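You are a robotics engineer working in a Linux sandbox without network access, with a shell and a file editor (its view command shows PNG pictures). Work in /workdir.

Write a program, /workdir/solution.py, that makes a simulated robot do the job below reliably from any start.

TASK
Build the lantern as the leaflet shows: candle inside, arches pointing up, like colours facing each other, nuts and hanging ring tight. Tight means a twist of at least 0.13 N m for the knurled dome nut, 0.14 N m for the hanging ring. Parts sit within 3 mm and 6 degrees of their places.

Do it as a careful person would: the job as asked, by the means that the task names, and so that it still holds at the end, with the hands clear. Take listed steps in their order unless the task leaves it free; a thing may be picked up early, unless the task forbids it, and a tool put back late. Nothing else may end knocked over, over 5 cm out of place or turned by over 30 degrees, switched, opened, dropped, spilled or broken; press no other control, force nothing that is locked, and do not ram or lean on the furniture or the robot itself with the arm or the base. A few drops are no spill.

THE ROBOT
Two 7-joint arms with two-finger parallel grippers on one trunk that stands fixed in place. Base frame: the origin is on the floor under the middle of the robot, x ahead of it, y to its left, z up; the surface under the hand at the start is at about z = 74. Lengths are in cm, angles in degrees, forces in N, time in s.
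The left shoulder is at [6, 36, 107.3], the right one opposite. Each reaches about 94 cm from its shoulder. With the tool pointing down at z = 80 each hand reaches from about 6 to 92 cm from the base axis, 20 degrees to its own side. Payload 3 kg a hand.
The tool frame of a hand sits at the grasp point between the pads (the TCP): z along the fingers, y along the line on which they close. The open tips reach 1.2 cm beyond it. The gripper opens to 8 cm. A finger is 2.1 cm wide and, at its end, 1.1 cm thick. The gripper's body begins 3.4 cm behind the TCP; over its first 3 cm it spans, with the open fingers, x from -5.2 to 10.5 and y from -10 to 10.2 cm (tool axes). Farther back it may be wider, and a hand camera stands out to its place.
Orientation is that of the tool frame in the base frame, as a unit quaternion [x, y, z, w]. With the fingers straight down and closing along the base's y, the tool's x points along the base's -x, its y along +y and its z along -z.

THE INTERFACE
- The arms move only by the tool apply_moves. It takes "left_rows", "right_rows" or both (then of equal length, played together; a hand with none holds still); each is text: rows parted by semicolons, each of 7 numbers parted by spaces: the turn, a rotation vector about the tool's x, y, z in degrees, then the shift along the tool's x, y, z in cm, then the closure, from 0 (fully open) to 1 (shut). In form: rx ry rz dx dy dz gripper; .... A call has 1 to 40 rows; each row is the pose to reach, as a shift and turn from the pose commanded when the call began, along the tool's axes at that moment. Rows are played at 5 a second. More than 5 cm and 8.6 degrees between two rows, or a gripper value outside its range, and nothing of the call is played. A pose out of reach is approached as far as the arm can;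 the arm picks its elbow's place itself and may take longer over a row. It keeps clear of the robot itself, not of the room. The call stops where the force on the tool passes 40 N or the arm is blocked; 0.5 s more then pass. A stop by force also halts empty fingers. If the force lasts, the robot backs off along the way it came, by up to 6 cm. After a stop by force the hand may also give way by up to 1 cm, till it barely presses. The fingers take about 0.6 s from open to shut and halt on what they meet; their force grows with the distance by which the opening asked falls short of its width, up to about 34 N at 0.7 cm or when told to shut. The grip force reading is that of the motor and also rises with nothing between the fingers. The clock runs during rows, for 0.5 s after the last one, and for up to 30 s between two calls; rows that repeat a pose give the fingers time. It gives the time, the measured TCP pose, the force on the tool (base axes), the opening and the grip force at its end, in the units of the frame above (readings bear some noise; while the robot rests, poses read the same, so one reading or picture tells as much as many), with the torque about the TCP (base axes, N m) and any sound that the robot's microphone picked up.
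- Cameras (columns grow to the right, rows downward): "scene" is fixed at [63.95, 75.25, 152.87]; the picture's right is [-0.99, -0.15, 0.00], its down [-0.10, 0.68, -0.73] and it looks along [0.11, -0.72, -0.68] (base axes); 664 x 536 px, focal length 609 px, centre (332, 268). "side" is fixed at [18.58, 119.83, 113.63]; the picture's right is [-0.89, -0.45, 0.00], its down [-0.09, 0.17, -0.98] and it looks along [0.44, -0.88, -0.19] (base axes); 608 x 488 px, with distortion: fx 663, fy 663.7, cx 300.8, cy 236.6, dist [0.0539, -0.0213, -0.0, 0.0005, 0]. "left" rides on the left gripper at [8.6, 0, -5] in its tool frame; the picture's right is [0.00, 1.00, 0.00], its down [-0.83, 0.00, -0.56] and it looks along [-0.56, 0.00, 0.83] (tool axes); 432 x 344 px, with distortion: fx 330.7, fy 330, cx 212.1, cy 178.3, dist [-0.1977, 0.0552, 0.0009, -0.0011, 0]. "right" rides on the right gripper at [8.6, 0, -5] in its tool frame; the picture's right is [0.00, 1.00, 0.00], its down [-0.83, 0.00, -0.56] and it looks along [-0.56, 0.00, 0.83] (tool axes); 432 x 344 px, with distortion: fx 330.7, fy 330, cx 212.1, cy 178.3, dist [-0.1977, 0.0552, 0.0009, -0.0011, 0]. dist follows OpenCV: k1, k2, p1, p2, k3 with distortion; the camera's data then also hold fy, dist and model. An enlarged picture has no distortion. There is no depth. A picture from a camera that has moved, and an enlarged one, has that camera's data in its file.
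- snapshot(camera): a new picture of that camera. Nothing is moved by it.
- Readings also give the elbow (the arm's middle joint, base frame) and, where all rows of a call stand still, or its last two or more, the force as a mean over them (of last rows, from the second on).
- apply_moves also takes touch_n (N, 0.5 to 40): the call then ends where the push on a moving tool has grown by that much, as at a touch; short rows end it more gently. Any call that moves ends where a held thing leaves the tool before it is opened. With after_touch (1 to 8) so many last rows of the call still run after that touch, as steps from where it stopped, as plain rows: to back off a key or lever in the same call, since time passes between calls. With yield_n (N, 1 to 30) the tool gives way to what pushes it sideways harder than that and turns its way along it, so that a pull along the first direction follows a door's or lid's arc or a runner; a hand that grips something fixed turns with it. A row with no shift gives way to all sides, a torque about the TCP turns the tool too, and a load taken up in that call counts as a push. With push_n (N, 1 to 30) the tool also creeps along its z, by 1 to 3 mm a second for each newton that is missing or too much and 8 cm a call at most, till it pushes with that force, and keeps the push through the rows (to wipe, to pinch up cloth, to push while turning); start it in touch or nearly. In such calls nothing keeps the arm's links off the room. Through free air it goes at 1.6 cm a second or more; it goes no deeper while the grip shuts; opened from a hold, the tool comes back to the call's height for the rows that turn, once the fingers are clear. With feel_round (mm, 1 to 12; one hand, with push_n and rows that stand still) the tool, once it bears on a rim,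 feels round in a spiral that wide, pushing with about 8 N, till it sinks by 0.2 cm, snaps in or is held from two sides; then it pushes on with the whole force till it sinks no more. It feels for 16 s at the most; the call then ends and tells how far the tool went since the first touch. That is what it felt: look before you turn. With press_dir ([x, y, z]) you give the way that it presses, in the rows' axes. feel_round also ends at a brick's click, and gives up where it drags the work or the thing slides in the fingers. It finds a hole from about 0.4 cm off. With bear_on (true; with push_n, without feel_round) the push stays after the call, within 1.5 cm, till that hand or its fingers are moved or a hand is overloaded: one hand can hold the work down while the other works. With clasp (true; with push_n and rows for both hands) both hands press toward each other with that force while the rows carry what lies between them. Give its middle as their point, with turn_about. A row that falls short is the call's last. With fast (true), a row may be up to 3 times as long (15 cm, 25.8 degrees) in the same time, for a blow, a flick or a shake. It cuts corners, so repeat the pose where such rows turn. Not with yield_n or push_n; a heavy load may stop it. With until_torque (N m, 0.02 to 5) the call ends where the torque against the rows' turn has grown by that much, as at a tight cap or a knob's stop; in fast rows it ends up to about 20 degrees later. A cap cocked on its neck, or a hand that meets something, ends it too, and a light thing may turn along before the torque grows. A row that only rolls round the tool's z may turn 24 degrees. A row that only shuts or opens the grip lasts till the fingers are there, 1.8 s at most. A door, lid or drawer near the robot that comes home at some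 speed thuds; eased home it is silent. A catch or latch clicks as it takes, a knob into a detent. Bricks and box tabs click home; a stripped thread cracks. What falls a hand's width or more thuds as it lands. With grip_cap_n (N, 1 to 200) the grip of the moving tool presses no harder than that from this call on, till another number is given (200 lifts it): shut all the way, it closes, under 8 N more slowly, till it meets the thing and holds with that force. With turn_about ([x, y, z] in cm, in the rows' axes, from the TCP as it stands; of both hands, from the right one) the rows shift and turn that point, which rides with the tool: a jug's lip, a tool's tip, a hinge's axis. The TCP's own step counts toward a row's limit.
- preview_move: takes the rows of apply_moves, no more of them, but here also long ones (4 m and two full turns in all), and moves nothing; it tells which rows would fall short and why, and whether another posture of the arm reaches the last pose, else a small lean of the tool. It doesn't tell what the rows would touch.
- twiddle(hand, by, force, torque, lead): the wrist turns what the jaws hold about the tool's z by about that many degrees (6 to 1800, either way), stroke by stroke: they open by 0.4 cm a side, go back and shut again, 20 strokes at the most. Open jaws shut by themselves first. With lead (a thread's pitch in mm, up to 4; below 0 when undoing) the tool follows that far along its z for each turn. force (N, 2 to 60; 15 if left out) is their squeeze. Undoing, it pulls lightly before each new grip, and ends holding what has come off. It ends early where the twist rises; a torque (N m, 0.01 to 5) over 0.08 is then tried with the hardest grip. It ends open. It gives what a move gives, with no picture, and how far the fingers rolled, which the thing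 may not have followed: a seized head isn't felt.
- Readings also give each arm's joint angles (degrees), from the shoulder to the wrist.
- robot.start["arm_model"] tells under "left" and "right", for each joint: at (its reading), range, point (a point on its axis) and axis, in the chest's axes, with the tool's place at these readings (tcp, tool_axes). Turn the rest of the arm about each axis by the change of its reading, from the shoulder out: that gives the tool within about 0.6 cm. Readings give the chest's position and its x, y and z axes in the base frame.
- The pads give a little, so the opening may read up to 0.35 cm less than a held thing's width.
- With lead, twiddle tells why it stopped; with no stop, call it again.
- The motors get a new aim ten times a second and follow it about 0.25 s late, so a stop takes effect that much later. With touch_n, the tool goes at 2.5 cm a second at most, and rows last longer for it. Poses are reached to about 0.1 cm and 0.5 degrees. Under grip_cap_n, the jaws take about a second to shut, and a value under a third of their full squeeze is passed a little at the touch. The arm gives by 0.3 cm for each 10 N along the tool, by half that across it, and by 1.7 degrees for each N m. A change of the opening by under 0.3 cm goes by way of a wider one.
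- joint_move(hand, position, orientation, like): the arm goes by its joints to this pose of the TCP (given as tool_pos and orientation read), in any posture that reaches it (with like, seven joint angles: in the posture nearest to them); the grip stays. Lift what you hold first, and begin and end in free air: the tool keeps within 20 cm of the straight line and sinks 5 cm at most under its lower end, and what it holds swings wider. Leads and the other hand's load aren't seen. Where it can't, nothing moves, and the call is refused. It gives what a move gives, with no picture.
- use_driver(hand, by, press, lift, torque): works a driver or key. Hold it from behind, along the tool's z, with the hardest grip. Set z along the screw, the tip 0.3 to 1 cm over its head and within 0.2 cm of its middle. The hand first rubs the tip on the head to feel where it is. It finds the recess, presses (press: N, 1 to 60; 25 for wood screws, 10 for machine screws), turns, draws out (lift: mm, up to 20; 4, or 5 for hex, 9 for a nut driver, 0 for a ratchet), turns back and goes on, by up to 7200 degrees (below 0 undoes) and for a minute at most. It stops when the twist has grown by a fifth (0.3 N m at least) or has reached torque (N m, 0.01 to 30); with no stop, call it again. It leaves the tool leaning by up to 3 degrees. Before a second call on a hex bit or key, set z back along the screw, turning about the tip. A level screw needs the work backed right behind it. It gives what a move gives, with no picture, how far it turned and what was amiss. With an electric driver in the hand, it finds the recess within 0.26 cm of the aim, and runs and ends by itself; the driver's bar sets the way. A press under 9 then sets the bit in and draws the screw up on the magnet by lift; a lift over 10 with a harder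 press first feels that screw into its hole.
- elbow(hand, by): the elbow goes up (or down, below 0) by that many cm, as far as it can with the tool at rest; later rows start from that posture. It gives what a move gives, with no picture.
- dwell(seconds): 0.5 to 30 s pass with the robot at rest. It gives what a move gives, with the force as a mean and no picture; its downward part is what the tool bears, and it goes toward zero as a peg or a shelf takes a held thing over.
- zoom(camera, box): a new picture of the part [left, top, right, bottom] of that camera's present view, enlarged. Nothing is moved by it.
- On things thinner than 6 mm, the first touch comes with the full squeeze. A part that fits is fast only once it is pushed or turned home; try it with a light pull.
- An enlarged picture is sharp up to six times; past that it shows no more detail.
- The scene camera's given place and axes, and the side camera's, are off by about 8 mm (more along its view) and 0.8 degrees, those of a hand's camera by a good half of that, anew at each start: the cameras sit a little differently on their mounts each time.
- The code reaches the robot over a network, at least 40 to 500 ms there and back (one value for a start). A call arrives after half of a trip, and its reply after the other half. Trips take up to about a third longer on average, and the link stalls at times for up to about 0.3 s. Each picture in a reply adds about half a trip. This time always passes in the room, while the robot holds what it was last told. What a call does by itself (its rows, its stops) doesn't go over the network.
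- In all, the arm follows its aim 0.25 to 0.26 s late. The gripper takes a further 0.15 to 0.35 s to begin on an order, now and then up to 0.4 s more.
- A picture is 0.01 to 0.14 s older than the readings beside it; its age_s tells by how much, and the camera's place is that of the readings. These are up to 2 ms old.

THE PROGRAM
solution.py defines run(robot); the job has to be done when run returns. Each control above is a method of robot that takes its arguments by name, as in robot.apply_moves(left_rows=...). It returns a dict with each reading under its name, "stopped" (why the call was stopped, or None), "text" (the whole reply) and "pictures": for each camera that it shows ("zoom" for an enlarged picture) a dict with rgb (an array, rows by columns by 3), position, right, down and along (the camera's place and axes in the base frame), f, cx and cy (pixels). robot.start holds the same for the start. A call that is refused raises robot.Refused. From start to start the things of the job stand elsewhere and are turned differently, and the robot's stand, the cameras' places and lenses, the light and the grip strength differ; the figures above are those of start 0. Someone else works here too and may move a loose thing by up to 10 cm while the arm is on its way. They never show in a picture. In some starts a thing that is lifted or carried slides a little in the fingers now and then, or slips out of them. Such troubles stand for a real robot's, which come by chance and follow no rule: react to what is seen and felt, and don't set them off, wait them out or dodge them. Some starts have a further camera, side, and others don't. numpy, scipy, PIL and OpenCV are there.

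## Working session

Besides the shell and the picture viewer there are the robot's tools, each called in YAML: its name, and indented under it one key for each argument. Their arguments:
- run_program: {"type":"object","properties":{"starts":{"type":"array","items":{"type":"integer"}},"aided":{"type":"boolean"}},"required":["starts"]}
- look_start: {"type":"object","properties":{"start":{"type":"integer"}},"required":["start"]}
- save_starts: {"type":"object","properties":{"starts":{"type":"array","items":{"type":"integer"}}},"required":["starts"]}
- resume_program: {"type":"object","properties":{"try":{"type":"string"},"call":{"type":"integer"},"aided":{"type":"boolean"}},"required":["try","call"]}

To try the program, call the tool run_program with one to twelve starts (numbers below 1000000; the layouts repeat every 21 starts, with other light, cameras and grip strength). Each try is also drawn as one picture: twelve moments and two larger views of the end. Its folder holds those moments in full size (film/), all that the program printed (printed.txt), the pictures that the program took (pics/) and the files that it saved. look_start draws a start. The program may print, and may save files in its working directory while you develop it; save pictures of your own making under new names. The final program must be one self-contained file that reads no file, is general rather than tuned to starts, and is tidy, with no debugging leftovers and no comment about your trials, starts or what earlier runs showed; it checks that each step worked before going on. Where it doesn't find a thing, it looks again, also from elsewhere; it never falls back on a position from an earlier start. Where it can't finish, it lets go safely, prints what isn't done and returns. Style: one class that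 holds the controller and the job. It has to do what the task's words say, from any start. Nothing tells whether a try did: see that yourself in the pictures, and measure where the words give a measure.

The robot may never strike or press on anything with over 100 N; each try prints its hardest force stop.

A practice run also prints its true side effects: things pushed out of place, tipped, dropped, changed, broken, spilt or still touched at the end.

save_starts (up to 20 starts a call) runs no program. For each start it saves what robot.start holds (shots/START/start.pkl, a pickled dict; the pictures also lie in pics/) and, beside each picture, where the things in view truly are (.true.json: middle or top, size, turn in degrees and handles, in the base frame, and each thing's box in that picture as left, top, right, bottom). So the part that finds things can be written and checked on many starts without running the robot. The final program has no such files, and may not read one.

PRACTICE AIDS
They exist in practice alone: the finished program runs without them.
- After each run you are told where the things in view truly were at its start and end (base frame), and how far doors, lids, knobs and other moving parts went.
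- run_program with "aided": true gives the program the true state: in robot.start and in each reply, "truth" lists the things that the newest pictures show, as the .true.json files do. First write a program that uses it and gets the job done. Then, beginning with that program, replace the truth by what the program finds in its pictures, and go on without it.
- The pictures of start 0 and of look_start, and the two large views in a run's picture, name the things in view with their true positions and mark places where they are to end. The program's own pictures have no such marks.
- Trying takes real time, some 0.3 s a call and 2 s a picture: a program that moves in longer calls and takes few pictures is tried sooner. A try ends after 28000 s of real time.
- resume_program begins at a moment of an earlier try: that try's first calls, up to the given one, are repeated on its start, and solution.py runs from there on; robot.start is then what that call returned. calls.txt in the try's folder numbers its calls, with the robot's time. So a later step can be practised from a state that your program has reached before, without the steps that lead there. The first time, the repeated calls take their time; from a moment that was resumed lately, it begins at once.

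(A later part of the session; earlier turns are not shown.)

```bash
cd /workdir; cat src/g_*.py src/h_*.py
```

```text
    # ------------------------------------------------------------ looking

    def blocks(self, apart_from=None):
        things = [self.base, *self.holder.values(), *self.loose]
        rows = np.vstack([self.leaflet] + [blocks_of(thing) for thing in things])
        return rows if apart_from is None else rows[norm(rows[:, :2] - apart_from[:2], axis=1) > 1]

    def picture(self, point, size):
        """A view from where the hand stands, enlarged to `size` cm round a point."""
        for _ in range(3):
            before = self.measured()
            x, y, z = (point[:3] - before[:3]) @ attitude(before) @ DOWN - CAMERA
            depth = SIGHT[0] * x + SIGHT[2] * z
            ray = np.array([y, SIGHT[0] * z - SIGHT[2] * x]) / depth
            half = np.clip(165 * size / depth, 36, 216) * np.array([1, 344 / 432])
            middle = [214, 175] + 330 * ray * (1 - 0.17 * min(1, ray @ ray))
            middle = np.clip(middle, half, [432, 344] - half)
            box = [int(round(value)) for value in (*(middle - half), *(middle + half))]
            self.now.update(self.robot.zoom(camera=self.hand, box=box))
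            if norm(self.measured()[:3] - before[:3]) < 0.06:
                break
        shot = self.now["pictures"]["zoom"]
        axes = np.array([shot["right"], shot["down"], shot["along"]], float).T
        return SimpleNamespace(
            rgb=np.asarray(shot["rgb"], np.float32), eye=np.array(shot["position"], float),
            axes=Rotation.from_matrix(axes).as_matrix(), f=shot["f"], fields={}, whole=False,
            centre=np.array([shot["cx"], shot["cy"]]), mount=self.mount[self.hand])

    def look(self, point, size, yaw, distance=0, unhindered=False):
        """A view of a point from above all things, with the hand's yaw as near to `yaw` as can be."""
        hand, blocks = self.hand, self.blocks(point)
        middle = azimuth(hand, point) - 45 * SIDE[hand]
        for turn, out in sorted(product(range(-180, 180, 15), range(0, 50, 6)),
                                key=lambda option: abs(option[0]) + 0.7 * option[1]):
            pose = make_pose(point, TABLE + 20, middle + wrap(yaw + turn - middle),
                             out * along(azimuth(hand, point)))
            ray, offset = (attitude(pose) @ DOWN @ v for v in (SIGHT, CAMERA))
            if ray[2] > -0.65:
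                continue
            length = max(distance, (self.safe_height(pose) + offset[2] - point[2]) / -ray[2])
            pose[:3] = point[:3] - length * ray - offset
            sight = point[:3] - np.arange(2, length, 0.5)[:, None] * ray
            if (reachable(hand, pose) and clearance(hand, pose, 8, self.leaflet) > 1.5
                    and not (unhindered and distances(sight, blocks).min() < 1.2)):
                self.travel(pose, jaw=None if self.held else 8)
                return self.picture(point, size)
        raise RuntimeError("there is no place to look from")

    def overview(self, x, y):
        """A view of the table from straight above."""
        pose = make_pose((0, 0), 0, -180 * SIDE[self.hand], (34, 0))
        pose[:3] = [x, y * SIDE[self.hand], TABLE + 50] - attitude(pose) @ DOWN @ CAMERA
        self.travel(pose, jaw=None if self.held else 8)
        return self.picture(np.array([x, y * SIDE[self.hand], TABLE]), 999)

    def calibrate(self, x, y):
        """Finds out how the hand's camera sits, from views of the base. Gives the overview."""
        hand = self.hand
        self.mount[hand] = np.zeros(7)
        views = [self.overview(x, y)]
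        self.leaflet = leaflet_blocks(views)
        found = find(views, self.base, 3, self.leaflet)
        if not found:
            raise RuntimeError("the base is not to be seen")
        poses = [max((search(views, self.base, pose, 0.6, 4) for _, pose in found),
                     key=lambda result: result[1] - abs(result[0][1]) / 100)[0]]
        self.base.pose = poses[0]
        for turn, aside, distance in ((-160, 5, 26), (-80, -5, 31), (0, 5, 31), (80, -5, 26)):
            yaw = azimuth(hand, poses[0]) + SIDE[hand] * turn
            point = np.append(poses[0][:2] + aside * along(yaw + 90), TABLE + 5)
            views.append(self.look(point, 999, yaw, distance))
            poses.append(search(views[-1:], self.base, poses[0], 2.4, 6)[0])
        corners = np.array([[*rod, z] for rod in RODS for z in (PLATE, 6)])

        def misfit(values):
            pose = make_pose(values, TABLE, values[2])
            return np.concatenate([5 * values[3:]] + [
                (project(view, corners @ attitude(pose).T + pose[:3], np.append(values[3:], 0))
                 - project(view, corners @ attitude(own).T + own[:3])).ravel()
                for view, own in zip(views, poses)])

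        values = least_squares(misfit, np.r_[poses[0][[0, 1, 3]], np.zeros(6)]).x
        self.mount[hand][:6] = values[3:]
        self.base.pose, seen, self.mount[hand][:] = fit(
            views, self.base, make_pose(values, TABLE, values[2]), [1, 1, 0, 5, 0, 0], 0.35, True)
        if seen < 0.7:
            raise RuntimeError("the views of the base do not agree")
        return views[0]

    def survey(self, views):
        """Finds all things that are not yet part of the lantern, and the lantern itself."""
        self.leaflet = taken = leaflet_blocks(views)
        self.loose = []
        missing = []
        wanted = [(self.base, 1), (thing_of("roof"), self.left_over["roof"])]
        wanted += [(holder, 1) for holder in self.holder.values()]
        wanted += [(thing_of(kind), self.left_over[kind]) for kind in ("cup", "candle", "nut", "ring")]
        for model, count in wanted:
            found = find(views, model, count, taken) if count else []
            missing += [model.kind] * (count - len(found))
            for _, pose in found:
                thing = thing_of(model.kind) if model.kind in LOOSE else model
                if KINDS[thing.kind].period:
                    pose[3] = thing.pose[3] + wrap(pose[3] - thing.pose[3], KINDS[thing.kind].period)
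                thing.pose = pose
                self.loose += [thing] * (thing.kind in LOOSE)
                taken = np.vstack([taken, blocks_of(thing)])
        return missing

    def locate(self, thing, pose, yaws, least=0.5):
        """Measures from close by where a thing stands that should be near a pose."""
        height = solids(thing)[:, 6].max()
        point = pose[:3] + [0, 0, max(height / 2, height - 2)]
        views = [self.look(point, 2 * extent(thing) + 7, yaw, unhindered=True) for yaw in yaws]
        turn = 90 if thing.kind == "ring" else 10 * bool(KINDS[thing.kind].period)
        for view in views:
            view.whole = thing.kind != "pillar"
        found, seen = search(views, thing, pose, 1.5, turn)
        if seen < least:
            raise RuntimeError("the %s is not where it was" % thing.kind)
        return at_height(found, pose[2])

    def check_holder(self, kind):
        """Looks along a rack: where it stands, which of its places are filled, in which colour."""
        holder = self.holder[kind]
        yaw = holder.pose[3] + 90 * (kind == "panel")
        yaw = self.measured()[3] + wrap(yaw - self.measured()[3], 180) if kind == "panel" else 0
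        views = [self.look(holder.pose[:3] + [0, 0, 7], 30, yaw, 32)]
        holder.pose, seen = search(views, holder, holder.pose, 2.4, 8)
        if seen < 0.4:
            raise RuntimeError("the %s is not where it was" % holder.kind)
        holder.parts, tints = [], []
        for part in self.full_holder(kind):
            pose, seen = search(views, part, compose(holder.pose, part.pose), 0.3, 3)
            if seen > 0.55:
                part.pose = relative(holder.pose, pose)
                holder.parts.append(part)
                pane = grid(np.linspace(-1, 1, 7), [0], 0) + grid([0], [0], 7.0)
                red, green, _ = sample(views[0].rgb, project(
                    views[0], pane @ attitude(pose).T + pose[:3])[None])[0].mean(0)
                tints.append(np.log(red / green))
        if kind == "panel":
            if self.red_tint is None and len(tints) < 4:
                raise RuntimeError("not all four panels are to be seen")
            self.red_tint = np.median(tints) if self.red_tint is None else self.red_tint
            for part, tint in zip(holder.parts, tints):
                part.red = tint > self.red_tint

    def measure_lantern(self):
        """Measures the lantern's place from two sides, and that of its pillars. Gives the views."""
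        base, yaw = self.base, self.aim[self.hand][3]
        middle = azimuth(self.hand, base.pose) - 45 * SIDE[self.hand]
        yaw = np.clip(yaw, middle - 120, middle + 120)
        point = base.pose[:3] + [0, 0, 7]
        views = [self.look(point, 27, turned, 27) for turned in (yaw, yaw + np.copysign(90, middle - yaw))]
        pose, seen = search(views, base, base.pose, 2.4, 15)
        if seen < 0.55:
            raise RuntimeError("the lantern is not where it was")
        base.pose = at_height(pose, TABLE)
        return views

    def shows(self, views, part, radius=0.3):
        """Measures a part of the lantern anew. Tells whether it is there, within its play."""
        expected = compose(self.base.pose, part.pose)
        pose, seen = search(views, part, expected, radius, 8 * bool(KINDS[part.kind].period))
        if seen < 0.5 or norm(pose[:3] - expected[:3]) > radius:
            return False
        part.pose = relative(self.base.pose, at_height(pose, expected[2]))
        return True

    def inspect_held(self):
        """Follows how the held thing sits in the fingers, from how it looked as it was gripped."""
        thing, tool = self.held, self.measured()
        height = solids(thing)[:, 6].max()
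        view = self.picture(compose(tool, thing.pose)[:3] + [0, 0, 0.6 * height],
                            1.5 * extent(thing) + height + 2)
        eye, axes = camera_of(view)
        view.eye, view.axes = (eye - tool[:3]) @ attitude(tool), attitude(tool).T @ axes
        view.mount, view.whole = np.zeros(7), True
        spread = [0.3, 0.05, 0.3, 3 * (thing.kind == "roof"), 3, 0.3]
        guess = thing.pose + (0 if thing.bias is None else thing.bias)
        pose, seen, _ = fit([view], thing, guess, spread, 0.3)
        if thing.bias is None:
            thing.bias = pose - thing.pose
        elif seen > 0.45:
            thing.pose = pose - thing.bias

    # ------------------------------------------------------------ picking up and putting down

    def placing(self, hand, thing, offset, target, blocks):
        """The best of the like-looking poses of a target for a thing held at `offset`, or None."""
        period, between_rods = KINDS[thing.kind].period, target[2] > TABLE + 1
        if between_rods and thing.kind in ("cup", "candle", "nut"):
            turns = offset[3] + np.arange(0, 360, 180 if thing.kind == "nut" else 90)
        else:
            turns = np.arange(0, 360, period if between_rods and thing.kind != "ring" else 15)
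        options = []
        for turn in turns:
            pose = target + [0, 0, 0, turn, 0, 0]
            tool = self.tool_for(hand, pose, offset)
            if reachable(hand, tool) and reachable(hand, at_height(tool, TABLE + 25)):
                room = clearance(hand, tool, opening(thing.kind), blocks)
                if room > 0.7 or (between_rods and thing.kind in ("cup", "candle")):
                    ease = min(room, 2) + roll_room(hand, tool) / 40 - max(0, norm(wrist(hand, tool)) - 69)
                    options.append((ease, pose))
        return max(options, key=lambda option: option[0])[1] if options else None

    @staticmethod
    def tool_for(hand, pose, offset):
        """Where the tool must be for a thing held at `offset` to be at a pose."""
        tool = compose(pose, invert(offset))
        middle = azimuth(hand, tool) - 45 * SIDE[hand]
        tool[3] = middle + wrap(tool[3] - middle)
        return tool

    def plan(self, thing, pose, target, hands, leans):
        """A hand and a grasp with which a thing gets from a pose to a target, or None."""
        around = self.blocks(pose)
        there = around[norm(around[:, :2] - target[:2], axis=1) > 1]
        for _, hand, tool in grasps(thing.kind, pose, hands, around, leans)[:12]:
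            if self.placing(hand, thing, relative(tool, pose), target, there) is not None:
                return hand, tool
        return None

    def pick(self, thing, pose, target, hands, leans):
        """Looks at a thing from close by, grips it, and lifts it clear of all others."""
        plan = self.plan(thing, pose, target, hands, leans)
        if plan:
            self.use(plan[0])
            yaw, middle = plan[1][3], azimuth(self.hand, pose) - 45 * SIDE[self.hand]
            yaws = [yaw + np.copysign(80, middle - yaw), yaw] if thing.kind in LOOSE else [yaw]
            pose = self.locate(thing, pose, yaws)
            plan = self.plan(thing, pose, target, [self.hand], leans)
        if not plan:
            raise RuntimeError("there is no way to grip the %s" % thing.kind)
        self.grip(thing.kind, plan[1])
        offset = relative(self.measured(), pose)
        offset[[1, 5]] = 0  # the fingers centre it and set it square
        if thing.kind in ("pillar", "panel", "ring"):
            offset[3] -= wrap(offset[3], 90)
        self.held = thing_of(thing.kind, offset)
        self.inspect_held()
        self.loose = [other for other in self.loose if other is not thing]
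        for holder in self.holder.values():
            holder.parts = [part for part in holder.parts if part is not thing]
        self.rise()

    def grip(self, kind, tool):
        self.travel(at_height(tool, self.safe_height(tool)), jaw=opening(kind))
        free = self.lower(tool[2] + 3.0, step=2) if self.aim[self.hand][2] > tool[2] + 3.5 else True
        self.settle(at_height(tool, self.aim[self.hand][2]))
        if not (free and self.lower(tool[2])):
            raise RuntimeError("the hand met something on its way to the %s" % kind)
        self.settle(tool)
        self.set_jaw(0, KINDS[kind].squeeze)
        if not self.gripping(kind):
            self.set_jaw(opening(kind))
            raise RuntimeError("the fingers missed the %s" % kind)

    def foot(self):
        return compose(self.measured(), self.held.pose)

    def hover(self, target, above):
        """Brings the held thing over a target. Gives the tool's pose for it to be at the target."""
        pose = self.placing(self.hand, self.held, self.held.pose, target, self.blocks(target))
        if pose is None:
            raise RuntimeError("the %s cannot be brought to its place" % self.held.kind)
        tool = self.tool_for(self.hand, pose, self.held.pose)
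        self.travel(at_height(tool, max(self.safe_height(tool), tool[2] + above)))
        self.inspect_held()
        tool = self.tool_for(self.hand, pose, self.held.pose)
        self.move(at_height(tool, self.aim[self.hand][2]))
        if self.aim[self.hand][2] > tool[2] + above + 0.1 and not self.lower(tool[2] + above, 1.5):
            raise RuntimeError("the %s met something on its way down" % self.held.kind)
        self.settle(at_height(tool, tool[2] + above))
        return tool

    def let_go(self):
        """Opens and leaves upwards. Gives the thing, with its pose in the room."""
        thing, pose, self.held = self.held, self.foot(), None
        self.set_jaw(opening(thing.kind))
        self.rise()
        return thing_of(thing.kind, make_pose(pose, pose[2], pose[3]))

    def put_down(self, spot):
        tool = self.hover(spot, 1.0)
        self.lower(tool[2] - 0.8, 0.1, 2.5)
        thing = self.let_go()
        thing.pose[2] = TABLE
        self.loose.append(thing)

    # ------------------------------------------------------------ making room

    def blocks_later(self, thing, base, built):
        """What will stand round a thing once the base is at a pose, bare or built upon."""
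        first = LOOSE[:min(2, LOOSE.index(thing.kind))]
        others = [other for other in self.loose if other is not thing and other.kind not in first]
        lantern = [post(base, 8.2, 14.5), post(base, 1.5, STUD_TIP)] if built else [
            blocks_of(thing_of("base"), base) + [0, 0, 0, 0, 0, 0.6, 0]]
        return np.vstack([self.leaflet] + lantern
                         + [blocks_of(other) for other in [*self.holder.values(), *others]])

    def handy(self, thing, pose, base, spare):
        """Whether a thing at a pose can be gripped from straight above when it is needed."""
        blocks = self.blocks_later(thing, base, thing.kind not in ("cup", "candle"))
        return any(all(grasps(thing.kind, pose + np.r_[out * along(azimuth(hand, pose)), 0, 0, 0, 0],
                              [hand], blocks, [0]) for out in (spare, 0))
                   for hand in FITTER.get(thing.kind, SIDE))

    def spots(self, thing, base, keep_free):
        """Free places on the table where a thing is handy, the nearest first."""
        places = grid(np.arange(59, 80, 2.0), np.arange(-44, 45, 2.0), TABLE)
        blocks = np.vstack([self.blocks(thing.pose), keep_free, post(base, 11, 0)])
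        places = places[gaps(places, blocks).min(1) > extent(thing) + 3]
        for place in sorted(places, key=lambda place: norm(place[:2] - thing.pose[:2])):
            spot = make_pose(place, TABLE, heading(place[:2] - base[:2]))
            if self.handy(thing, spot, base, 3):
                yield spot

    def relocate(self, thing, base, keep_free=np.zeros((0, 7))):
        """Moves a loose thing to where it is handy, with a leaning hand if need be."""
        for _, spot in zip(range(25), self.spots(thing, base, keep_free)):
            if self.plan(thing, thing.pose, spot, SIDE, LEANS):
                self.pick(thing, thing.pose, spot, SIDE, LEANS)
                return self.put_down(spot)
        raise RuntimeError("the %s cannot be brought within easy reach" % thing.kind)

    def movable(self, thing, base=None):
        """Whether there is any grip on a thing, now or with the bare base at a pose."""
        blocks = self.blocks(thing.pose) if base is None else self.blocks_later(thing, base, False)
        return any(grasps(thing.kind, thing.pose, SIDE, blocks, [lean]) for lean in LEANS)

    @staticmethod
    def within_reach(base, spare=1.0):
        rods = [compose(base, make_pose(rod, 0))[:2] for rod in RODS]
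        return (max(norm(rod - shoulder("right")[:2]) for rod in rods) < 78.4 - spare
                and norm(base[:2] - shoulder("left")[:2]) < 74.4 - spare and base[0] > 61 + spare)

    def drags(self):
        """Ways to pull the base by one rod: the rod, where it ends, the base's poses on the way.
        The base swings in behind the rod like a trailer."""
        for rod, slant in product(RODS, range(-45, 46, 15)):
            start = compose(self.base.pose, make_pose(rod, 0))
            way = along(self.base.pose[3] + heading(rod) + slant)
            poses, behind = [self.base.pose], slant
            for length in range(1, 22):
                behind -= 0.4 * np.degrees(np.sin(np.radians(behind)) / norm(rod))
                yaw = self.base.pose[3] + slant - behind
                end = start[:2] + length * way
                poses = poses + [make_pose(end - norm(rod) * along(yaw + heading(rod)), TABLE, yaw)]
                if length % 2 and poses[-1][0] > 62 and norm(end - shoulder("right")[:2]) < 78:
                    yield start, end, poses

    def choose_drag(self, suits):
        """The drag to a pose that suits for which the least has to be moved, and what that is."""
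        fixed = np.vstack([self.leaflet] + [blocks_of(holder) for holder in self.holder.values()])
        free = np.array([self.movable(thing) for thing in self.loose], bool)
        options = []
        for rod, end, poses in self.drags():
            swept = np.vstack([blocks_of(thing_of("base"), pose)[:1] for pose in poses[2:] or poses])
            first = np.array([gaps(thing.pose[None], swept).min() < extent(thing) + 1.3
                              for thing in self.loose], bool)
            near = sum(norm(thing.pose[:2] - poses[-1][:2]) < 14 for thing in self.loose)
            if gaps(poses[-1][None], fixed).min() > 10.5 and all(free | ~first):
                options.append((len(poses) + 8 * sum(first) + 4 * near, rod, end, poses[-1], swept, first))
        best = None
        suiting = (option for option in sorted(options, key=lambda option: option[0]) if suits(option[3]))
        for _, (cost, rod, end, final, swept, first) in zip(range(25), suiting):
            first = first | [not self.movable(thing, final) for thing in self.loose]
            stuck = sum(first & ~free)
            if best is None or stuck < best[0]:
                best = stuck, rod, end, final, swept, [
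                    thing for thing, early in zip(self.loose, first & free) if early]
            if not stuck:
                break
        if best is None:
            raise RuntimeError("there is no room to move the base")
        return best[1:]

    def pull_base(self, suits):
        rod, end, final, swept, early = self.choose_drag(suits)
        for thing in early:
            self.relocate(thing, final, swept)
        self.use("right")
        before = self.base.pose
        self.measure_lantern()
        if norm(self.base.pose[:2] - before[:2]) > 1:
            raise RuntimeError("the base has been moved")
        rod = compose(self.base.pose, relative(before, rod))
        options = grasps("rod", rod, ["right"], self.blocks(rod), LEANS[:4])
        if not options:
            raise RuntimeError("there is no way to grip the base")
        tool = options[0][2]
        self.grip("rod", tool)
        lifted = at_height(tool, tool[2] + 0.2)
        self.move(lifted, make_pose(end, lifted[2], tool[3], tool[4:]), step=0.4, touch_n=15)
        self.move(at_height(self.aim[self.hand], tool[2]))
        self.set_jaw(opening("rod"))
        self.base.pose = final
        self.rise()
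        self.measure_lantern()

    def place_base(self):
        """Pulls the base to where both hands reach it from straight above."""
        for _ in range(3):
            if not self.within_reach(self.base.pose, 0):
                self.pull_base(self.within_reach)
        if not self.within_reach(self.base.pose, 0):
            raise RuntimeError("the base stays out of reach")

    def make_handy(self):
        """Moves nuts and ring that would be hard to get at once the lantern stands."""
        for _ in range(12):
            self.place_base()
            home = self.base.pose
            awkward = [thing for thing in self.loose if thing.kind in ("nut", "ring")
                       and not self.handy(thing, thing.pose, home, 0.8)]
            if not awkward:
                return
            thing = max(awkward, key=lambda thing: (self.movable(thing), thing.kind == "ring"))
            if not self.movable(thing):
                self.pull_base(lambda pose: self.movable(thing, pose + [0.5, 0.8, 0, 0, 0, 0])
                               and self.movable(thing, pose + [0.5, -0.8, 0, 0, 0, 0]))
            self.relocate(thing, home)
        raise RuntimeError("the small parts cannot be laid out")
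```

```bash
cd /workdir; cat src/i_*.py dev_tail.py mk.py ed.py
```

```text
    # ------------------------------------------------------------ fitting the parts

    def fitted(self, kind):
        return [part for part in self.base.parts if part.kind == kind]

    def fetch(self, kind, seat):
        """Takes a loose thing into an upright hand, unless that holds it already."""
        hands, target = FITTER.get(kind, SIDE), compose(self.base.pose, seat)
        for _ in range(3):
            if self.held:
                return
            things = [thing for thing in self.loose if thing.kind == kind]
            if not things:
                raise RuntimeError("the %s is not to be seen" % kind)
            ready = [thing for thing in things if self.plan(thing, thing.pose, target, hands, [0])]
            if ready:
                self.pick(ready[0], ready[0].pose, target, hands, [0])
            else:
                self.relocate(max(things, key=self.movable), self.base.pose)
        if not self.held:
            raise RuntimeError("the %s stays out of reach" % kind)

    def fetch_from_holder(self, kind, seats, red=None):
        """Takes the most awkward pillar or panel first. Gives the seat that it can be brought to."""
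        hands, holder = FITTER[kind], self.holder[kind]
        if not self.held:
            self.use(hands[0])
            self.check_holder(kind)
            options = []
            for part in [part for part in holder.parts if part.red == red]:
                pose = compose(holder.pose, part.pose)
                plans = [(self.plan(part, pose, compose(self.base.pose, seat), hands, LEANS), seat)
                         for seat in seats]
                plans = [(norm(plan[1][4:]), part, pose, seat) for plan, seat in plans if plan]
                options += [min(plans, key=lambda plan: round(plan[0]))] if plans else []
            if not options:
                raise RuntimeError("there is no %s to be had" % kind)
            _, part, pose, seat = max(options, key=lambda option: round(option[0]))
            self.pick(part, pose, compose(self.base.pose, seat), hands, LEANS)
        for seat in seats:
            target = compose(self.base.pose, seat)
            if self.placing(self.hand, self.held, self.held.pose, target, self.blocks(target)) is not None:
                return seat
        raise RuntimeError("the %s cannot be brought to its place" % kind)

    def feel_way_in(self):
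        down = (attitude(self.aim[self.hand]) @ DOWN).T @ [0, 0, -1]
        self.play([(self.aim[self.hand], 0)] * 3, push_n=5, feel_round=3, press_dir=list(down))

    def slide_in(self, measure, depth):
        """Lowers the held thing the last `depth` cm onto its seat, which `measure` gives."""
        for attempt in range(3):
            seat = self.hover(measure(), depth + 0.5)[2]
            if not self.lower(seat + depth - min(depth - 0.2, 0.8), 0.1, 2.5) and attempt:
                self.feel_way_in()
            if self.measured()[2] < seat + depth - 0.4:
                if self.measured()[2] > seat + 1:
                    self.lower(seat + 0.5, 0.4, 7)
                self.lower(seat - 0.5, 0.1, 3.5)
                if self.measured()[2] < seat + 0.35:
                    return
            self.rise()
        raise RuntimeError("the %s does not go in" % self.held.kind)

    def confirm(self, part):
        """Counts a part in once it is seen to sit in its place."""
        self.base.parts.append(part)
        if not any(self.shows(self.measure_lantern(), part) for _ in range(2)):
            self.base.parts.pop()
            raise RuntimeError("the %s is not in its place" % part.kind)
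        if part.kind in self.left_over:
            self.left_over[part.kind] -= 1

    def fit_inside(self, kind):
        """Cup and candle are let go as deep as the hand gets between the rods."""
        part = thing_of(kind, make_pose((0, 0), SEAT[kind]))
        self.place_base()
        self.fetch(kind, make_pose((0, 0), DEEPEST - KINDS[kind].grip))
        self.measure_lantern()
        self.hover(at_height(self.base.pose, TABLE + DEEPEST + self.held.pose[2]), 0)
        self.let_go()
        self.confirm(part)

    def free_seats(self, kind, seats):
        """Those of the seats that are still empty, the nearest to the robot first."""
        free = [seat for seat in seats
                if all(norm(part.pose[:2] - seat[:2]) > 2 for part in self.fitted(kind))]
        return sorted(free, key=lambda seat: compose(self.base.pose, seat)[0])

    def fit_pillar(self):
        seat = self.fetch_from_holder(
            "pillar", self.free_seats("pillar", [make_pose(rod, PLATE) for rod in RODS]))

        def measure():
            self.measure_lantern()
            return compose(self.base.pose, seat)

        self.slide_in(measure, ROD_TIP - PLATE)
        self.let_go()
        self.confirm(thing_of("pillar", seat))

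    def fit_panel(self, red):
        sides = [make_pose(4.2 * along(yaw), PLATE, yaw + 90) for yaw in ((0, 180) if red else (90, 270))]
        seat = self.fetch_from_holder("panel", self.free_seats("panel", sides), red)

        def measure():
            views = self.measure_lantern()
            pair = [part for part in self.fitted("pillar") if norm(part.pose[:2] - seat[:2]) < 5]
            if not all([self.shows(views, pillar) for pillar in pair]):
                raise RuntimeError("a pillar is not in its place")
            one, other = (pillar.pose[:2] for pillar in pair)
            yaw = seat[3] + wrap(heading(other - one) - seat[3], 180)
            return compose(self.base.pose, make_pose((one + other) / 2, PLATE, yaw))

        self.slide_in(measure, PILLAR)
        self.let_go()
        self.confirm(thing_of("panel", seat))

    def fit_roof(self):
        seat = make_pose((0, 0), SEAT["roof"])
        self.measure_lantern()
        self.fetch("roof", seat)
        self.slide_in(lambda: compose(self.base.pose, seat), ROD_TIP - SEAT["roof"])
        self.let_go()
        self.confirm(thing_of("roof", seat))

    # ------------------------------------------------------------ screwing

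    def turn(self, axis, yaw, jaw, sink=0.0, rate=22, **options):
        """Rolls the upright hand round an axis to a yaw, once the fingers are at an opening."""
        start = make_pose(axis, self.aim[self.hand][2], self.aim[self.hand][3])
        end = make_pose(axis, start[2] - sink, yaw)
        count = int(np.clip(np.ceil(abs(yaw - start[3]) / rate), 1, 39))
        return self.play([(pose, jaw) for pose in np.linspace(start, end, count + 1)], **options)

    def set_on_thread(self, seat, tip):
        """Lowers the held nut or ring until it rests on the tip of its thread."""
        for attempt in range(3):
            self.measure_lantern()
            tool = self.hover(compose(self.base.pose, at_height(seat, tip)), 0.5)
            touched = not self.lower(tool[2] - 0.9, 0.05, 2.5)
            if touched and self.measured()[2] > tool[2] - 0.17 and attempt:
                self.feel_way_in()
            if touched and self.measured()[2] < tool[2] - 0.17:
                return make_pose(tool, self.measured()[2], tool[3])
            self.rise()
        raise RuntimeError("the %s does not find its thread" % self.held.kind)

    def fit_nut(self):
        seat = self.free_seats("nut", [make_pose(rod, SEAT["nut"], heading(rod)) for rod in RODS])[0]
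        self.fetch("nut", seat)
        axis = self.set_on_thread(seat, ROD_TIP)
        self.held, middle = None, axis[3]
        self.turn(axis, middle + 50, 0, grip_cap_n=12)
        for _ in range(22):
            self.turn(axis, middle - 50, 0, 0.022, grip_cap_n=12)
            self.turn(axis, middle + 50, 2.6)
        self.turn(axis, middle + 35, 2.6)
        self.lower(TABLE + SEAT["nut"] + 1.35, 0.05, 3)
        for _ in range(14):
            self.set_jaw(0)
            tight = not self.turn(axis, middle - 35, 0, rate=3, until_torque=TIGHT["nut"])
            self.turn(axis, middle + 35, 2.6)
            if tight:
                break
        self.rise()
        self.confirm(thing_of("nut", seat))
        if not tight:
            print("A nut may not be tight.")

    def fit_ring(self):
        seat = make_pose((0, 0), SEAT["ring"])
        self.fetch("ring", seat)
        axis = self.set_on_thread(seat, STUD_TIP)
        self.held, middle = None, azimuth(self.hand, axis) - 45 * SIDE[self.hand]
        start = middle + 90 + wrap(axis[3] - middle - 90, 180) * 0
        self.turn(axis, start, 0, grip_cap_n=12)
        for _ in range(24):
            if not self.turn(axis, start - 180, 0, 0.04, 12, grip_cap_n=12, until_torque=0.08):
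                break
            self.turn(axis, start, opening("ring"))
        self.set_jaw(0)
        tight = not self.turn(axis, self.aim[self.hand][3] - 38, 0, rate=1, until_torque=TIGHT["ring"])
        seat[3] = self.measured()[3] - self.base.pose[3]
        self.set_jaw(opening("ring"))
        self.rise()
        self.confirm(thing_of("ring", seat))
        if not tight:
            print("The ring may not be tight.")

    # ------------------------------------------------------------ the job

    def look_round(self, shift=0):
        """Surveys the table with the hand at work and, unless that holds a thing, the other one."""
        views = []
        for hand in [self.hand] + [hand for hand in SIDE if hand != self.hand and not self.held]:
            self.use(hand)
            place = 70 - shift, (20 if hand == "left" else 17) + 2 * shift
            views.append(self.overview(*place) if self.mount[hand].any() else self.calibrate(*place))
        return self.survey(views)

    def begin(self):
        self.hand = "right"
        self.park()
        self.hand = "left"
        missing = self.look_round()
        if missing:
            raise RuntimeError("not to be seen: " + ", ".join(missing))

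    def insist(self, step, *arguments):
        for attempt in range(4):
            try:
                if attempt:
                    self.rise()
                    self.look_round((0, 3, -3)[attempt - 1])
                return step(*arguments)
            except RuntimeError as trouble:
                print("Trouble: %s." % trouble)
        return False

    def steps(self):
        return ([("find the parts", self.begin), ("seat the cup", self.fit_inside, "cup"),
                 ("put the candle in", self.fit_inside, "candle"),
                 ("lay out the small parts", self.make_handy)]
                + [("fit a pillar", self.fit_pillar)] * 4
                + [("fit a red panel", self.fit_panel, True)] * 2
                + [("fit a green panel", self.fit_panel, False)] * 2
                + [("put the roof on", self.fit_roof)] + [("tighten a nut", self.fit_nut)] * 4
                + [("tighten the ring", self.fit_ring)])

    def build(self):
        steps = self.steps()
        while steps and self.insist(*steps[0][1:]) is not False:
            steps.pop(0)
        print("Not done: %s." % ", ".join(step[0] for step in steps) if steps else "The lantern is built.")
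        self.rise()
        self.park()


def run(robot):
    LanternBuilder(robot).build()


# ================================================================ DEV
import pickle, time, traceback, os
np.set_printoptions(precision=2, suppress=True, linewidth=200)
LOG = open('log.txt', 'a')
G = SimpleNamespace(n=CFG.get('call', 0), t=0, depth=0, b=None, pics=0, truth=[], worst=0)
def log(*a):
    print('%4d %4.0f %s' % (G.n, G.t, ' ' * G.depth), *a, file=LOG, flush=True)
class Stop(Exception): pass
class Proxy:
    def __init__(s, r): s.r = r; s.start = r.start; s.Refused = r.Refused
    def __getattr__(s, name):
        def call(**kw):
            if G.n > CFG.get('maxn', 2500): raise Stop('call guard')
            o = getattr(s.r, name)(**kw); G.n += 1; G.t = o.get('time_s', G.t)
            if o.get('truth'): G.truth = o['truth']
            if name == 'apply_moves':
                h = G.b.hand
                extra = [l for l in o['text'].split('\n') if not l.startswith(('left_', 'right_', 'chest', 'time_s', 'left joints', 'right joints'))]
                if extra or CFG.get('all'):
                    log('.', h[0], np.array(o[h + '_tool_pos']), 'F', o[h + '_ft_force'], 'T', o[h + '_wrist_torque'][2], 'w', o[h + '_width'], {k: v for k, v in kw.items() if 'rows' not in k and k != 'press_dir'}, *[e[:150] for e in extra])
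            return o
        return call
def short(a):
    if isinstance(a, SimpleNamespace): return getattr(a, 'kind', 'view')
    if isinstance(a, np.ndarray): return str(a) if a.size <= 7 else 'arr'
    if isinstance(a, (list, tuple)): return '[%s]' % ' '.join(short(x) for x in a[:4])
    if isinstance(a, dict): return 'both'
    if callable(a): return 'fn'
    return '%.2f' % a if isinstance(a, float) else str(a)
def wrapm(name, after=None, show=True):
    f = getattr(LanternBuilder, name)
    def g(self, *a, **k):
        if show: log(name, self.hand[0], *[short(x) for x in a])
        G.depth += 1
        try: r = f(self, *a, **k)
        except RuntimeError as e:
            if not getattr(e, 'said', 0): log('!!', name, e); e.said = 1
            raise
        finally: G.depth -= 1
        if after: after(self, r, *a)
        return r
    setattr(LanternBuilder, name, g)
NAMES = dict(base='lantern base', roof='roof', cup='cup', candle='candle', ring='ring', nut='nut', pillar='grooved', panel='glazed')
def true_of(kind, pose):
    c = [t for t in G.truth if NAMES.get(kind, '??') in t['name'] and (kind != 'candle' or 'cup' not in t['name'])]
    if not c: return ''
    t = min(c, key=lambda t: norm(np.array(t['centre'][:2]) - pose[:2]))
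    return 'true d=%s z=%s dyaw=%.0f tilt=%s' % (np.array(t['centre'][:2]) - pose[:2], t['foot_top_z'][0], wrap(t['yaw'] - pose[3], KINDS[kind].period or 360), t.get('tilt'))
def overlay(views, thing, pose, tag):
    ims = []
    for v in views:
        im = v.rgb[:, :, ::-1].astype(np.uint8).copy()
        for p in project(v, placed(seen_outline(v, thing, pose), pose)[:, 0]):
            if abs(p).max() < 1e4: cv2.circle(im, (int(round(p[0])), int(round(p[1]))), 0, (255, 0, 255), -1)
        ims.append(cv2.resize(im, (int(im.shape[1] * 440 / im.shape[0]), 440)) if im.shape[0] != 440 else im)
    cv2.imwrite('o%04d_%s.jpg' % (G.n, tag), np.hstack(ims))
_search, _fit = search, fit
def search(views, thing, pose, radius, turn):
    r = _search(views, thing, pose, radius, turn)
    if len(views) > 1 or thing.kind != 'base':
        log('~', thing.kind, r[0][:4], 'moved', (r[0] - pose)[[0, 1, 3]], 'seen %.2f' % r[1], true_of(thing.kind, r[0]))
        if r[1] < CFG.get('draw', 0.62) and not (len(views) == 1 and thing.kind in ('pillar', 'panel') and r[1] < .45): overlay(views, thing, r[0], thing.kind.replace(' ', ''))
    return r
def fit(views, thing, guess, spread, reach=0.25, calibrate=False):
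    r = _fit(views, thing, guess, spread, reach, calibrate)
    if calibrate: log('~ mount', r[2], 'seen %.2f' % r[1])
    elif G.b.held is thing:
        log('~ held', thing.kind, r[0], 'moved', r[0] - guess, 'seen %.2f' % r[1], true_of(thing.kind, compose(G.b.measured(), r[0])))
        if r[1] < CFG.get('draw', 0.62): overlay(views, thing, r[0], 'held' + thing.kind)
    return r
for m in 'fit_inside make_handy fit_pillar fit_panel fit_roof fit_nut fit_ring relocate pull_base look_round feel_way_in put_down'.split(): wrapm(m)
wrapm('grip', lambda b, r, kind, tool: log(' gripped', b.measured(), 'w', b.now[b.hand + '_width'], b.now[b.hand + '_finger_force']))
wrapm('hover', lambda b, r, target, above: log(' hover tool', r, 'foot miss', (b.foot() - target)[:3], b.foot()[4:]), False)
wrapm('let_go', lambda b, r: log(' let go', r.kind, r.pose[:4]), False)
wrapm('survey', lambda b, r, v: log(' missing', r, 'base', b.base.pose[[0, 1, 3]], *['%s%s' % (t.kind, t.pose[:2]) for t in b.loose]), False)
wrapm('check_holder', lambda b, r, kind: log(' holder', [p.red for p in b.holder[kind].parts]), False)
for m in 'confirm slide_in set_on_thread locate pick measure_lantern travel rise look fetch fetch_from_holder calibrate'.split(): wrapm(m, None, False)
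_insist = LanternBuilder.insist
def insist(self, step, *a):
    if G.step >= CFG.get('stop', 99): raise Stop('stage end')
    t0 = time.process_time()
    r = _insist(self, step, *a); G.step += 1
    log('== step %d done' % G.step, r, 'cpu %.0f' % (time.process_time() - t0))
    pickle.dump((G.n, {k: v for k, v in self.__dict__.items() if k not in ('robot', 'now')}), open('state%02d.pkl' % G.step, 'wb'))
    return r
LanternBuilder.insist = insist
_steps = LanternBuilder.steps
LanternBuilder.steps = lambda self: _steps(self)[CFG.get('step', 0):]
def run(robot):
    G.b = b = LanternBuilder(Proxy(robot)); G.step = CFG.get('step', 0)
    if 'state' in CFG: b.__dict__.update(pickle.load(open(CFG['state'], 'rb'))[1])
    try:
        if 'test' in globals(): test(b)
        else: b.build()
    except Stop as e: print(e, 't=%.0f' % G.t, 'calls', G.n)
    except Exception: log(traceback.format_exc()); print(traceback.format_exc()[-600:])
"""mk.py [final] [stop=N] [from=RUNDIR:STEP] [test=file] [key=value]"""
import sys,glob,pickle
src=''.join(open(f).read() for f in sorted(glob.glob('src/*.py')))
if sys.argv[1:]==['final']: open('solution.py','w').write(src); sys.exit()
cfg={}; extra=''
for a in sys.argv[1:]:
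    k,v=a.split('=')
    if k=='from':
        d,s=v.split(':'); d=glob.glob('/workdir/runs/'+d+'*')[0]; cfg['state']='%s/state%02d.pkl'%(d,int(s)); cfg['step']=int(s); cfg['call']=pickle.load(open(cfg['state'],'rb'))[0]; print('resume',d.split('/')[-1],'call',cfg['call'])
    elif k=='test': extra=open(v).read()
    else: cfg[k]=eval(v)
open('solution.py','w').write(src+'\nCFG=%r\n'%cfg+open('dev_tail.py').read()+extra)
def sub(f,*pairs):
    import glob
    p=glob.glob('/workdir/src/%s_*.py'%f)[0] if len(f)==1 else '/workdir/'+f; s=open(p).read()
    for a,b in zip(pairs[::2],pairs[1::2]):
        assert s.count(a)==1,(f,s.count(a),a[:70]); s=s.replace(a,b)
    open(p,'w').write(s)
def between(f,a,b,new):
    import glob
    p=glob.glob('/workdir/src/%s_*.py'%f)[0] if len(f)==1 else '/workdir/'+f; s=open(p).read()
    i=s.index(a); j=s.index(b,i) if b else len(s); open(p,'w').write(s[:i]+new+s[j:])
```

View /workdir/v/m.png

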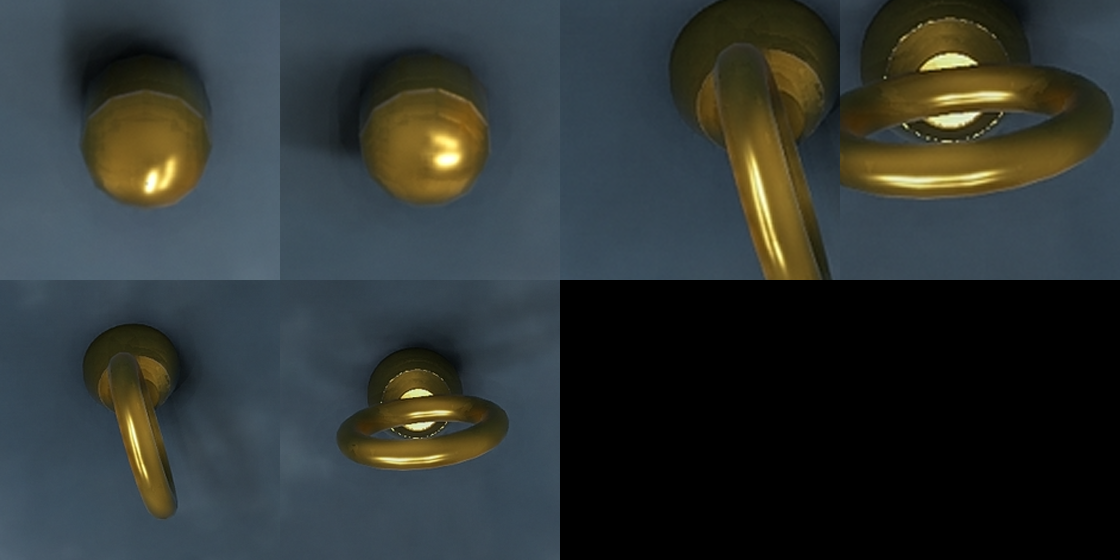

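```bash
cd /workdir; cat dims.py fing.py mont.py; ls runs; ls runs/022_start3 | head -50; cat start0/pics/000_scene.json | head -c 600
```

```text
from vt import *
def views_of(run,near,hand=None,within=3.0,held=False):
    """zoom pictures of a run that are centred on a point"""
    d=glob.glob('runs/'+run+'*')[0]; st=pickle.load(open(sorted(glob.glob(d+'/state*.pkl'))[0],'rb'))[1]; out=[]
    for f in sorted(glob.glob(d+'/pics/*zoom.json')):
        v=load(f[:-5],whole=True); h=hand or v.j.get('camera'); v.mount=st['mount'][h]; v.name=f[-13:-10]
        p=project(v,np.array(near,float)); c=np.array(v.rgb.shape[1::-1])/2
        if v.f>600 and norm(p-c)/pixels_per_cm(v,np.array(near,float))<within: out.append(v)
    return out
def fitdims(views,model,x0,free,reaches=(14,10,6,4,3,2)):
    x=dict(x0)
    def E(x,v):
        pose=make_pose((x['x'],x['y']),x['z'],x.get('yaw',0)); return placed(np.vstack(model(x,attitude(pose).T@(camera_of(v)[0]-pose[:3]))),pose)
    for r in reaches:
        M=[trace(v,E(x,v),r) for v in views]
        def res(p):
            y=dict(x,**dict(zip(free,p))); return np.concatenate([((project(v,E(y,v)[:,0])-m[0])*m[1]).sum(1)[m[2]] for v,m in zip(views,M)])
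        s=least_squares(res,[x[k] for k in free],loss='cauchy',f_scale=max(.4,r/6)); x.update(zip(free,s.x))
    print({k:round(float(x[k]),3) for k in free},'inl %.2f'%((abs(s.fun)<1).sum()/sum(len(m[2]) for m in M)))
    ims=[]
    for v in views:
        im=v.rgb[:,:,::-1].astype(np.uint8).copy()
        for p in project(v,E(x,v)[:,0]): cv2.circle(im,(int(round(p[0])),int(round(p[1]))),1,(255,0,255),-1)
        ims.append(im)
    return x,ims
if __name__=='__main__':
    cand=lambda x,e:[arc([0,0,x['h']],x['r'],32,heading(e)+180,90),flanks(np.zeros(2),x['r'],.3,4.3,e,12),arc([0,0,.03],x['r'],20,heading(e),60)]
    cup=lambda x,e:[arc([0,0,x['h']],x['r'],48),arc([0,0,x['h']],x['ri'],24,heading(e),70)]
    for run,c,h in (('021_start3',(82.6,10.7,77),'left'),('021_start13',(81.3,.6,77),'left')):
        V=views_of(run,c,h); print([(v.name,v.rgb.shape,round(v.f)) for v in V])
        fitdims(V[:2],cand,dict(x=c[0],y=c[1],z=74,h=4.9,r=1.35),['x','y','h','r'])
    for run,c,h in (('021_start3',(60.5,2,75),'left'),('021_start3',(63,-11.9,75),'right'),('021_start13',(66.9,17.5,75),'left')):
        V=views_of(run,c,h,.8); print([(v.name,v.rgb.shape,round(v.f)) for v in V])
        fitdims(V[:2],cup,dict(x=c[0],y=c[1],z=74,h=2.05,r=2.1,ri=1.95),['x','y','h','r','ri'],(8,5,3,2))
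from vt import *
AX=np.array([[0,1,0],[-SIGHT[2],0,SIGHT[0]],SIGHT]).T
def edges(g,w):
    X=1.05; a1,a2,Z1,Z2=g; L=[]
    for s in (1,-1):
        p=np.array([X,s*(w/2+a1),Z1]); q=np.array([X,s*(w/2+a2),Z2])
        L+=[line(p+.1*(q-p),q+.1*(p-q),14),line([X,s*(w/2+.3),Z1],[X,s*(w/2+a1-.08),Z1],5),line([X,s*(w/2+.3),Z2],[X,s*(w/2+a2-.15),Z2],5)]
    return np.vstack(L)
def tv(v,m):
    v.eye=CAMERA.astype(float); v.axes=AX; v.mount=np.r_[m[:6],0]; return v
items=[]
for r in (3,13,8,10):
    d='runs/022_start%d/'%r; M=pickle.load(open(d+'state01.pkl','rb'))[1]['mount']; fs=sorted(glob.glob(d+'pics/*zoom.json'))
    for h,ff in (('left',fs[:5]),('right',fs[5:10])): items.append(([tv(load(f[:-5]),M[h]) for f in ff],M[h]))
import re
for it in items:
    for v in it[0]: v.w=8
for k,r in enumerate((3,13,8,10)):
    d='runs/022_start%d/'%r; w=np.mean([float(x) for x in re.findall(r'grip r pillar.*\n.*gripped.* w (\S+)',open(d+'log.txt').read())])
    vs=[v for v in (load(f[:-5]) for f in sorted(glob.glob(d+'pics/*zoom.json'))) if 305<v.f<315][-5:]; print(len(vs),w)
    for v in vs: v.w=w; items[2*k+1][0].append(tv(v,items[2*k+1][1]))
g=np.array([.82,.83,.92,-.55]); D=np.zeros((len(items),3))
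for reach in (12,8,5,3,2):
    def mt(i,D): return np.r_[items[i][1][:3]+D[i],items[i][1][3:6],0]
    T=[[trace(v,edges(g,v.w),reach,mt(i,D)) for v in it[0]] for i,it in enumerate(items)]
    def res(p):
        Dn=p[4:].reshape(-1,3); E=edges(p[:4],8)[:,0]
        return np.concatenate([((project(v,edges(p[:4],v.w)[:,0],mt(i,Dn))-t[0])*t[1]).sum(1)[t[2]] for i,it in enumerate(items) for v,t in zip(it[0],T[i])]+[Dn.ravel()*1])
    s=least_squares(res,np.r_[g,D.ravel()],loss='cauchy',f_scale=max(.4,reach/5)); g=s.x[:4]; D=s.x[4:].reshape(-1,3)
    print(reach,g.round(3).tolist(),np.median(abs(s.fun)).round(2),(abs(s.fun)<.7).mean().round(2))
print(D)
ims=[]
for i in (1,2):
    v=items[i][0][1]; im=cv2.resize(v.rgb[255:,:140,::-1].astype(np.uint8),None,fx=4,fy=4,interpolation=cv2.INTER_CUBIC)
    for p in (project(v,edges(g,8)[:,0],mt(i,D))-[0,255]+.5)*4-.5: cv2.circle(im,(int(round(p[0])),int(round(p[1]))),1,(255,0,255),-1)
    ims.append(im[:350])
cv2.imwrite('v/m.png',np.hstack(ims))
import os, sys, cv2, numpy as np
def mont(files, cols, out, scale=1.0, labels=None, same=True):
    ims=[cv2.imread(f) if isinstance(f,str) else f for f in files]
    if same: ims=[cv2.resize(i,(432,int(432*i.shape[0]/i.shape[1])),interpolation=cv2.INTER_AREA) for i in ims]
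    ims=[cv2.resize(i,None,fx=scale,fy=scale,interpolation=cv2.INTER_AREA if scale<1 else cv2.INTER_CUBIC) for i in ims]
    h=max(i.shape[0] for i in ims); w=max(i.shape[1] for i in ims)
    rows=(len(ims)+cols-1)//cols
    M=np.zeros((rows*h,cols*w,3),np.uint8)
    for k,i in enumerate(ims):
        r,c=divmod(k,cols)
        M[r*h:r*h+i.shape[0],c*w:c*w+i.shape[1]]=i
        if labels: cv2.putText(M,str(labels[k]),(c*w+4,r*h+16),0,0.55,(0,255,255),1,cv2.LINE_AA)
    cv2.imwrite(out,M)
if __name__=='__main__':
    out=sys.argv[1]; cols=int(sys.argv[2]); sc=float(sys.argv[3]); fs=[f for f in sys.argv[4:] if os.path.exists(f)]
    mont(fs,cols,out,sc,[f.split('/')[-1][:-4] for f in fs])
003_start0
004_start0
005_start0
006_start0
007_start0
008_start0
009_start0
010_start0
011_start0
012_start0
013_start0
014_start0
015_start0
016_start0
017_start0
018_start0
018_start1
018_start2
018_start3
019_start10
019_start11
019_start12
019_start13
019_start14
019_start15
019_start4
019_start5
019_start6
019_start7
019_start8
019_start9
020_start16
020_start17
020_start18
020_start19
020_start20
021_start13
021_start3
022_start10
022_start13
022_start3
022_start8
calls.txt
film
film.png
log.txt
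o0241_nut.jpg
o0268_nut.jpg
o0283_heldnut.jpg
o0286_heldnut.jpg
o0307_nut.jpg
o0322_heldnut.jpg
o0337_pillar.jpg
o0397_heldpillar.jpg
o0558_panel.jpg
o0617_panel.jpg
o0631_panel.jpg
o0645_panel.jpg
o0645_panelrack.jpg
pics
printed.txt
solution.py
state01.pkl
state02.pkl
state03.pkl
state04.pkl
state05.pkl
state06.pkl
state07.pkl
state08.pkl
state09.pkl
state10.pkl
{"position": [63.95, 75.25, 152.87], "right": [-0.989, -0.1481, 0.0], "down": [-0.1011, 0.6751, -0.7308], "along": [0.1082, -0.7227, -0.6826], "f": 608.9, "cx": 332.0, "cy": 268.0, "age_s": 0.079}
```

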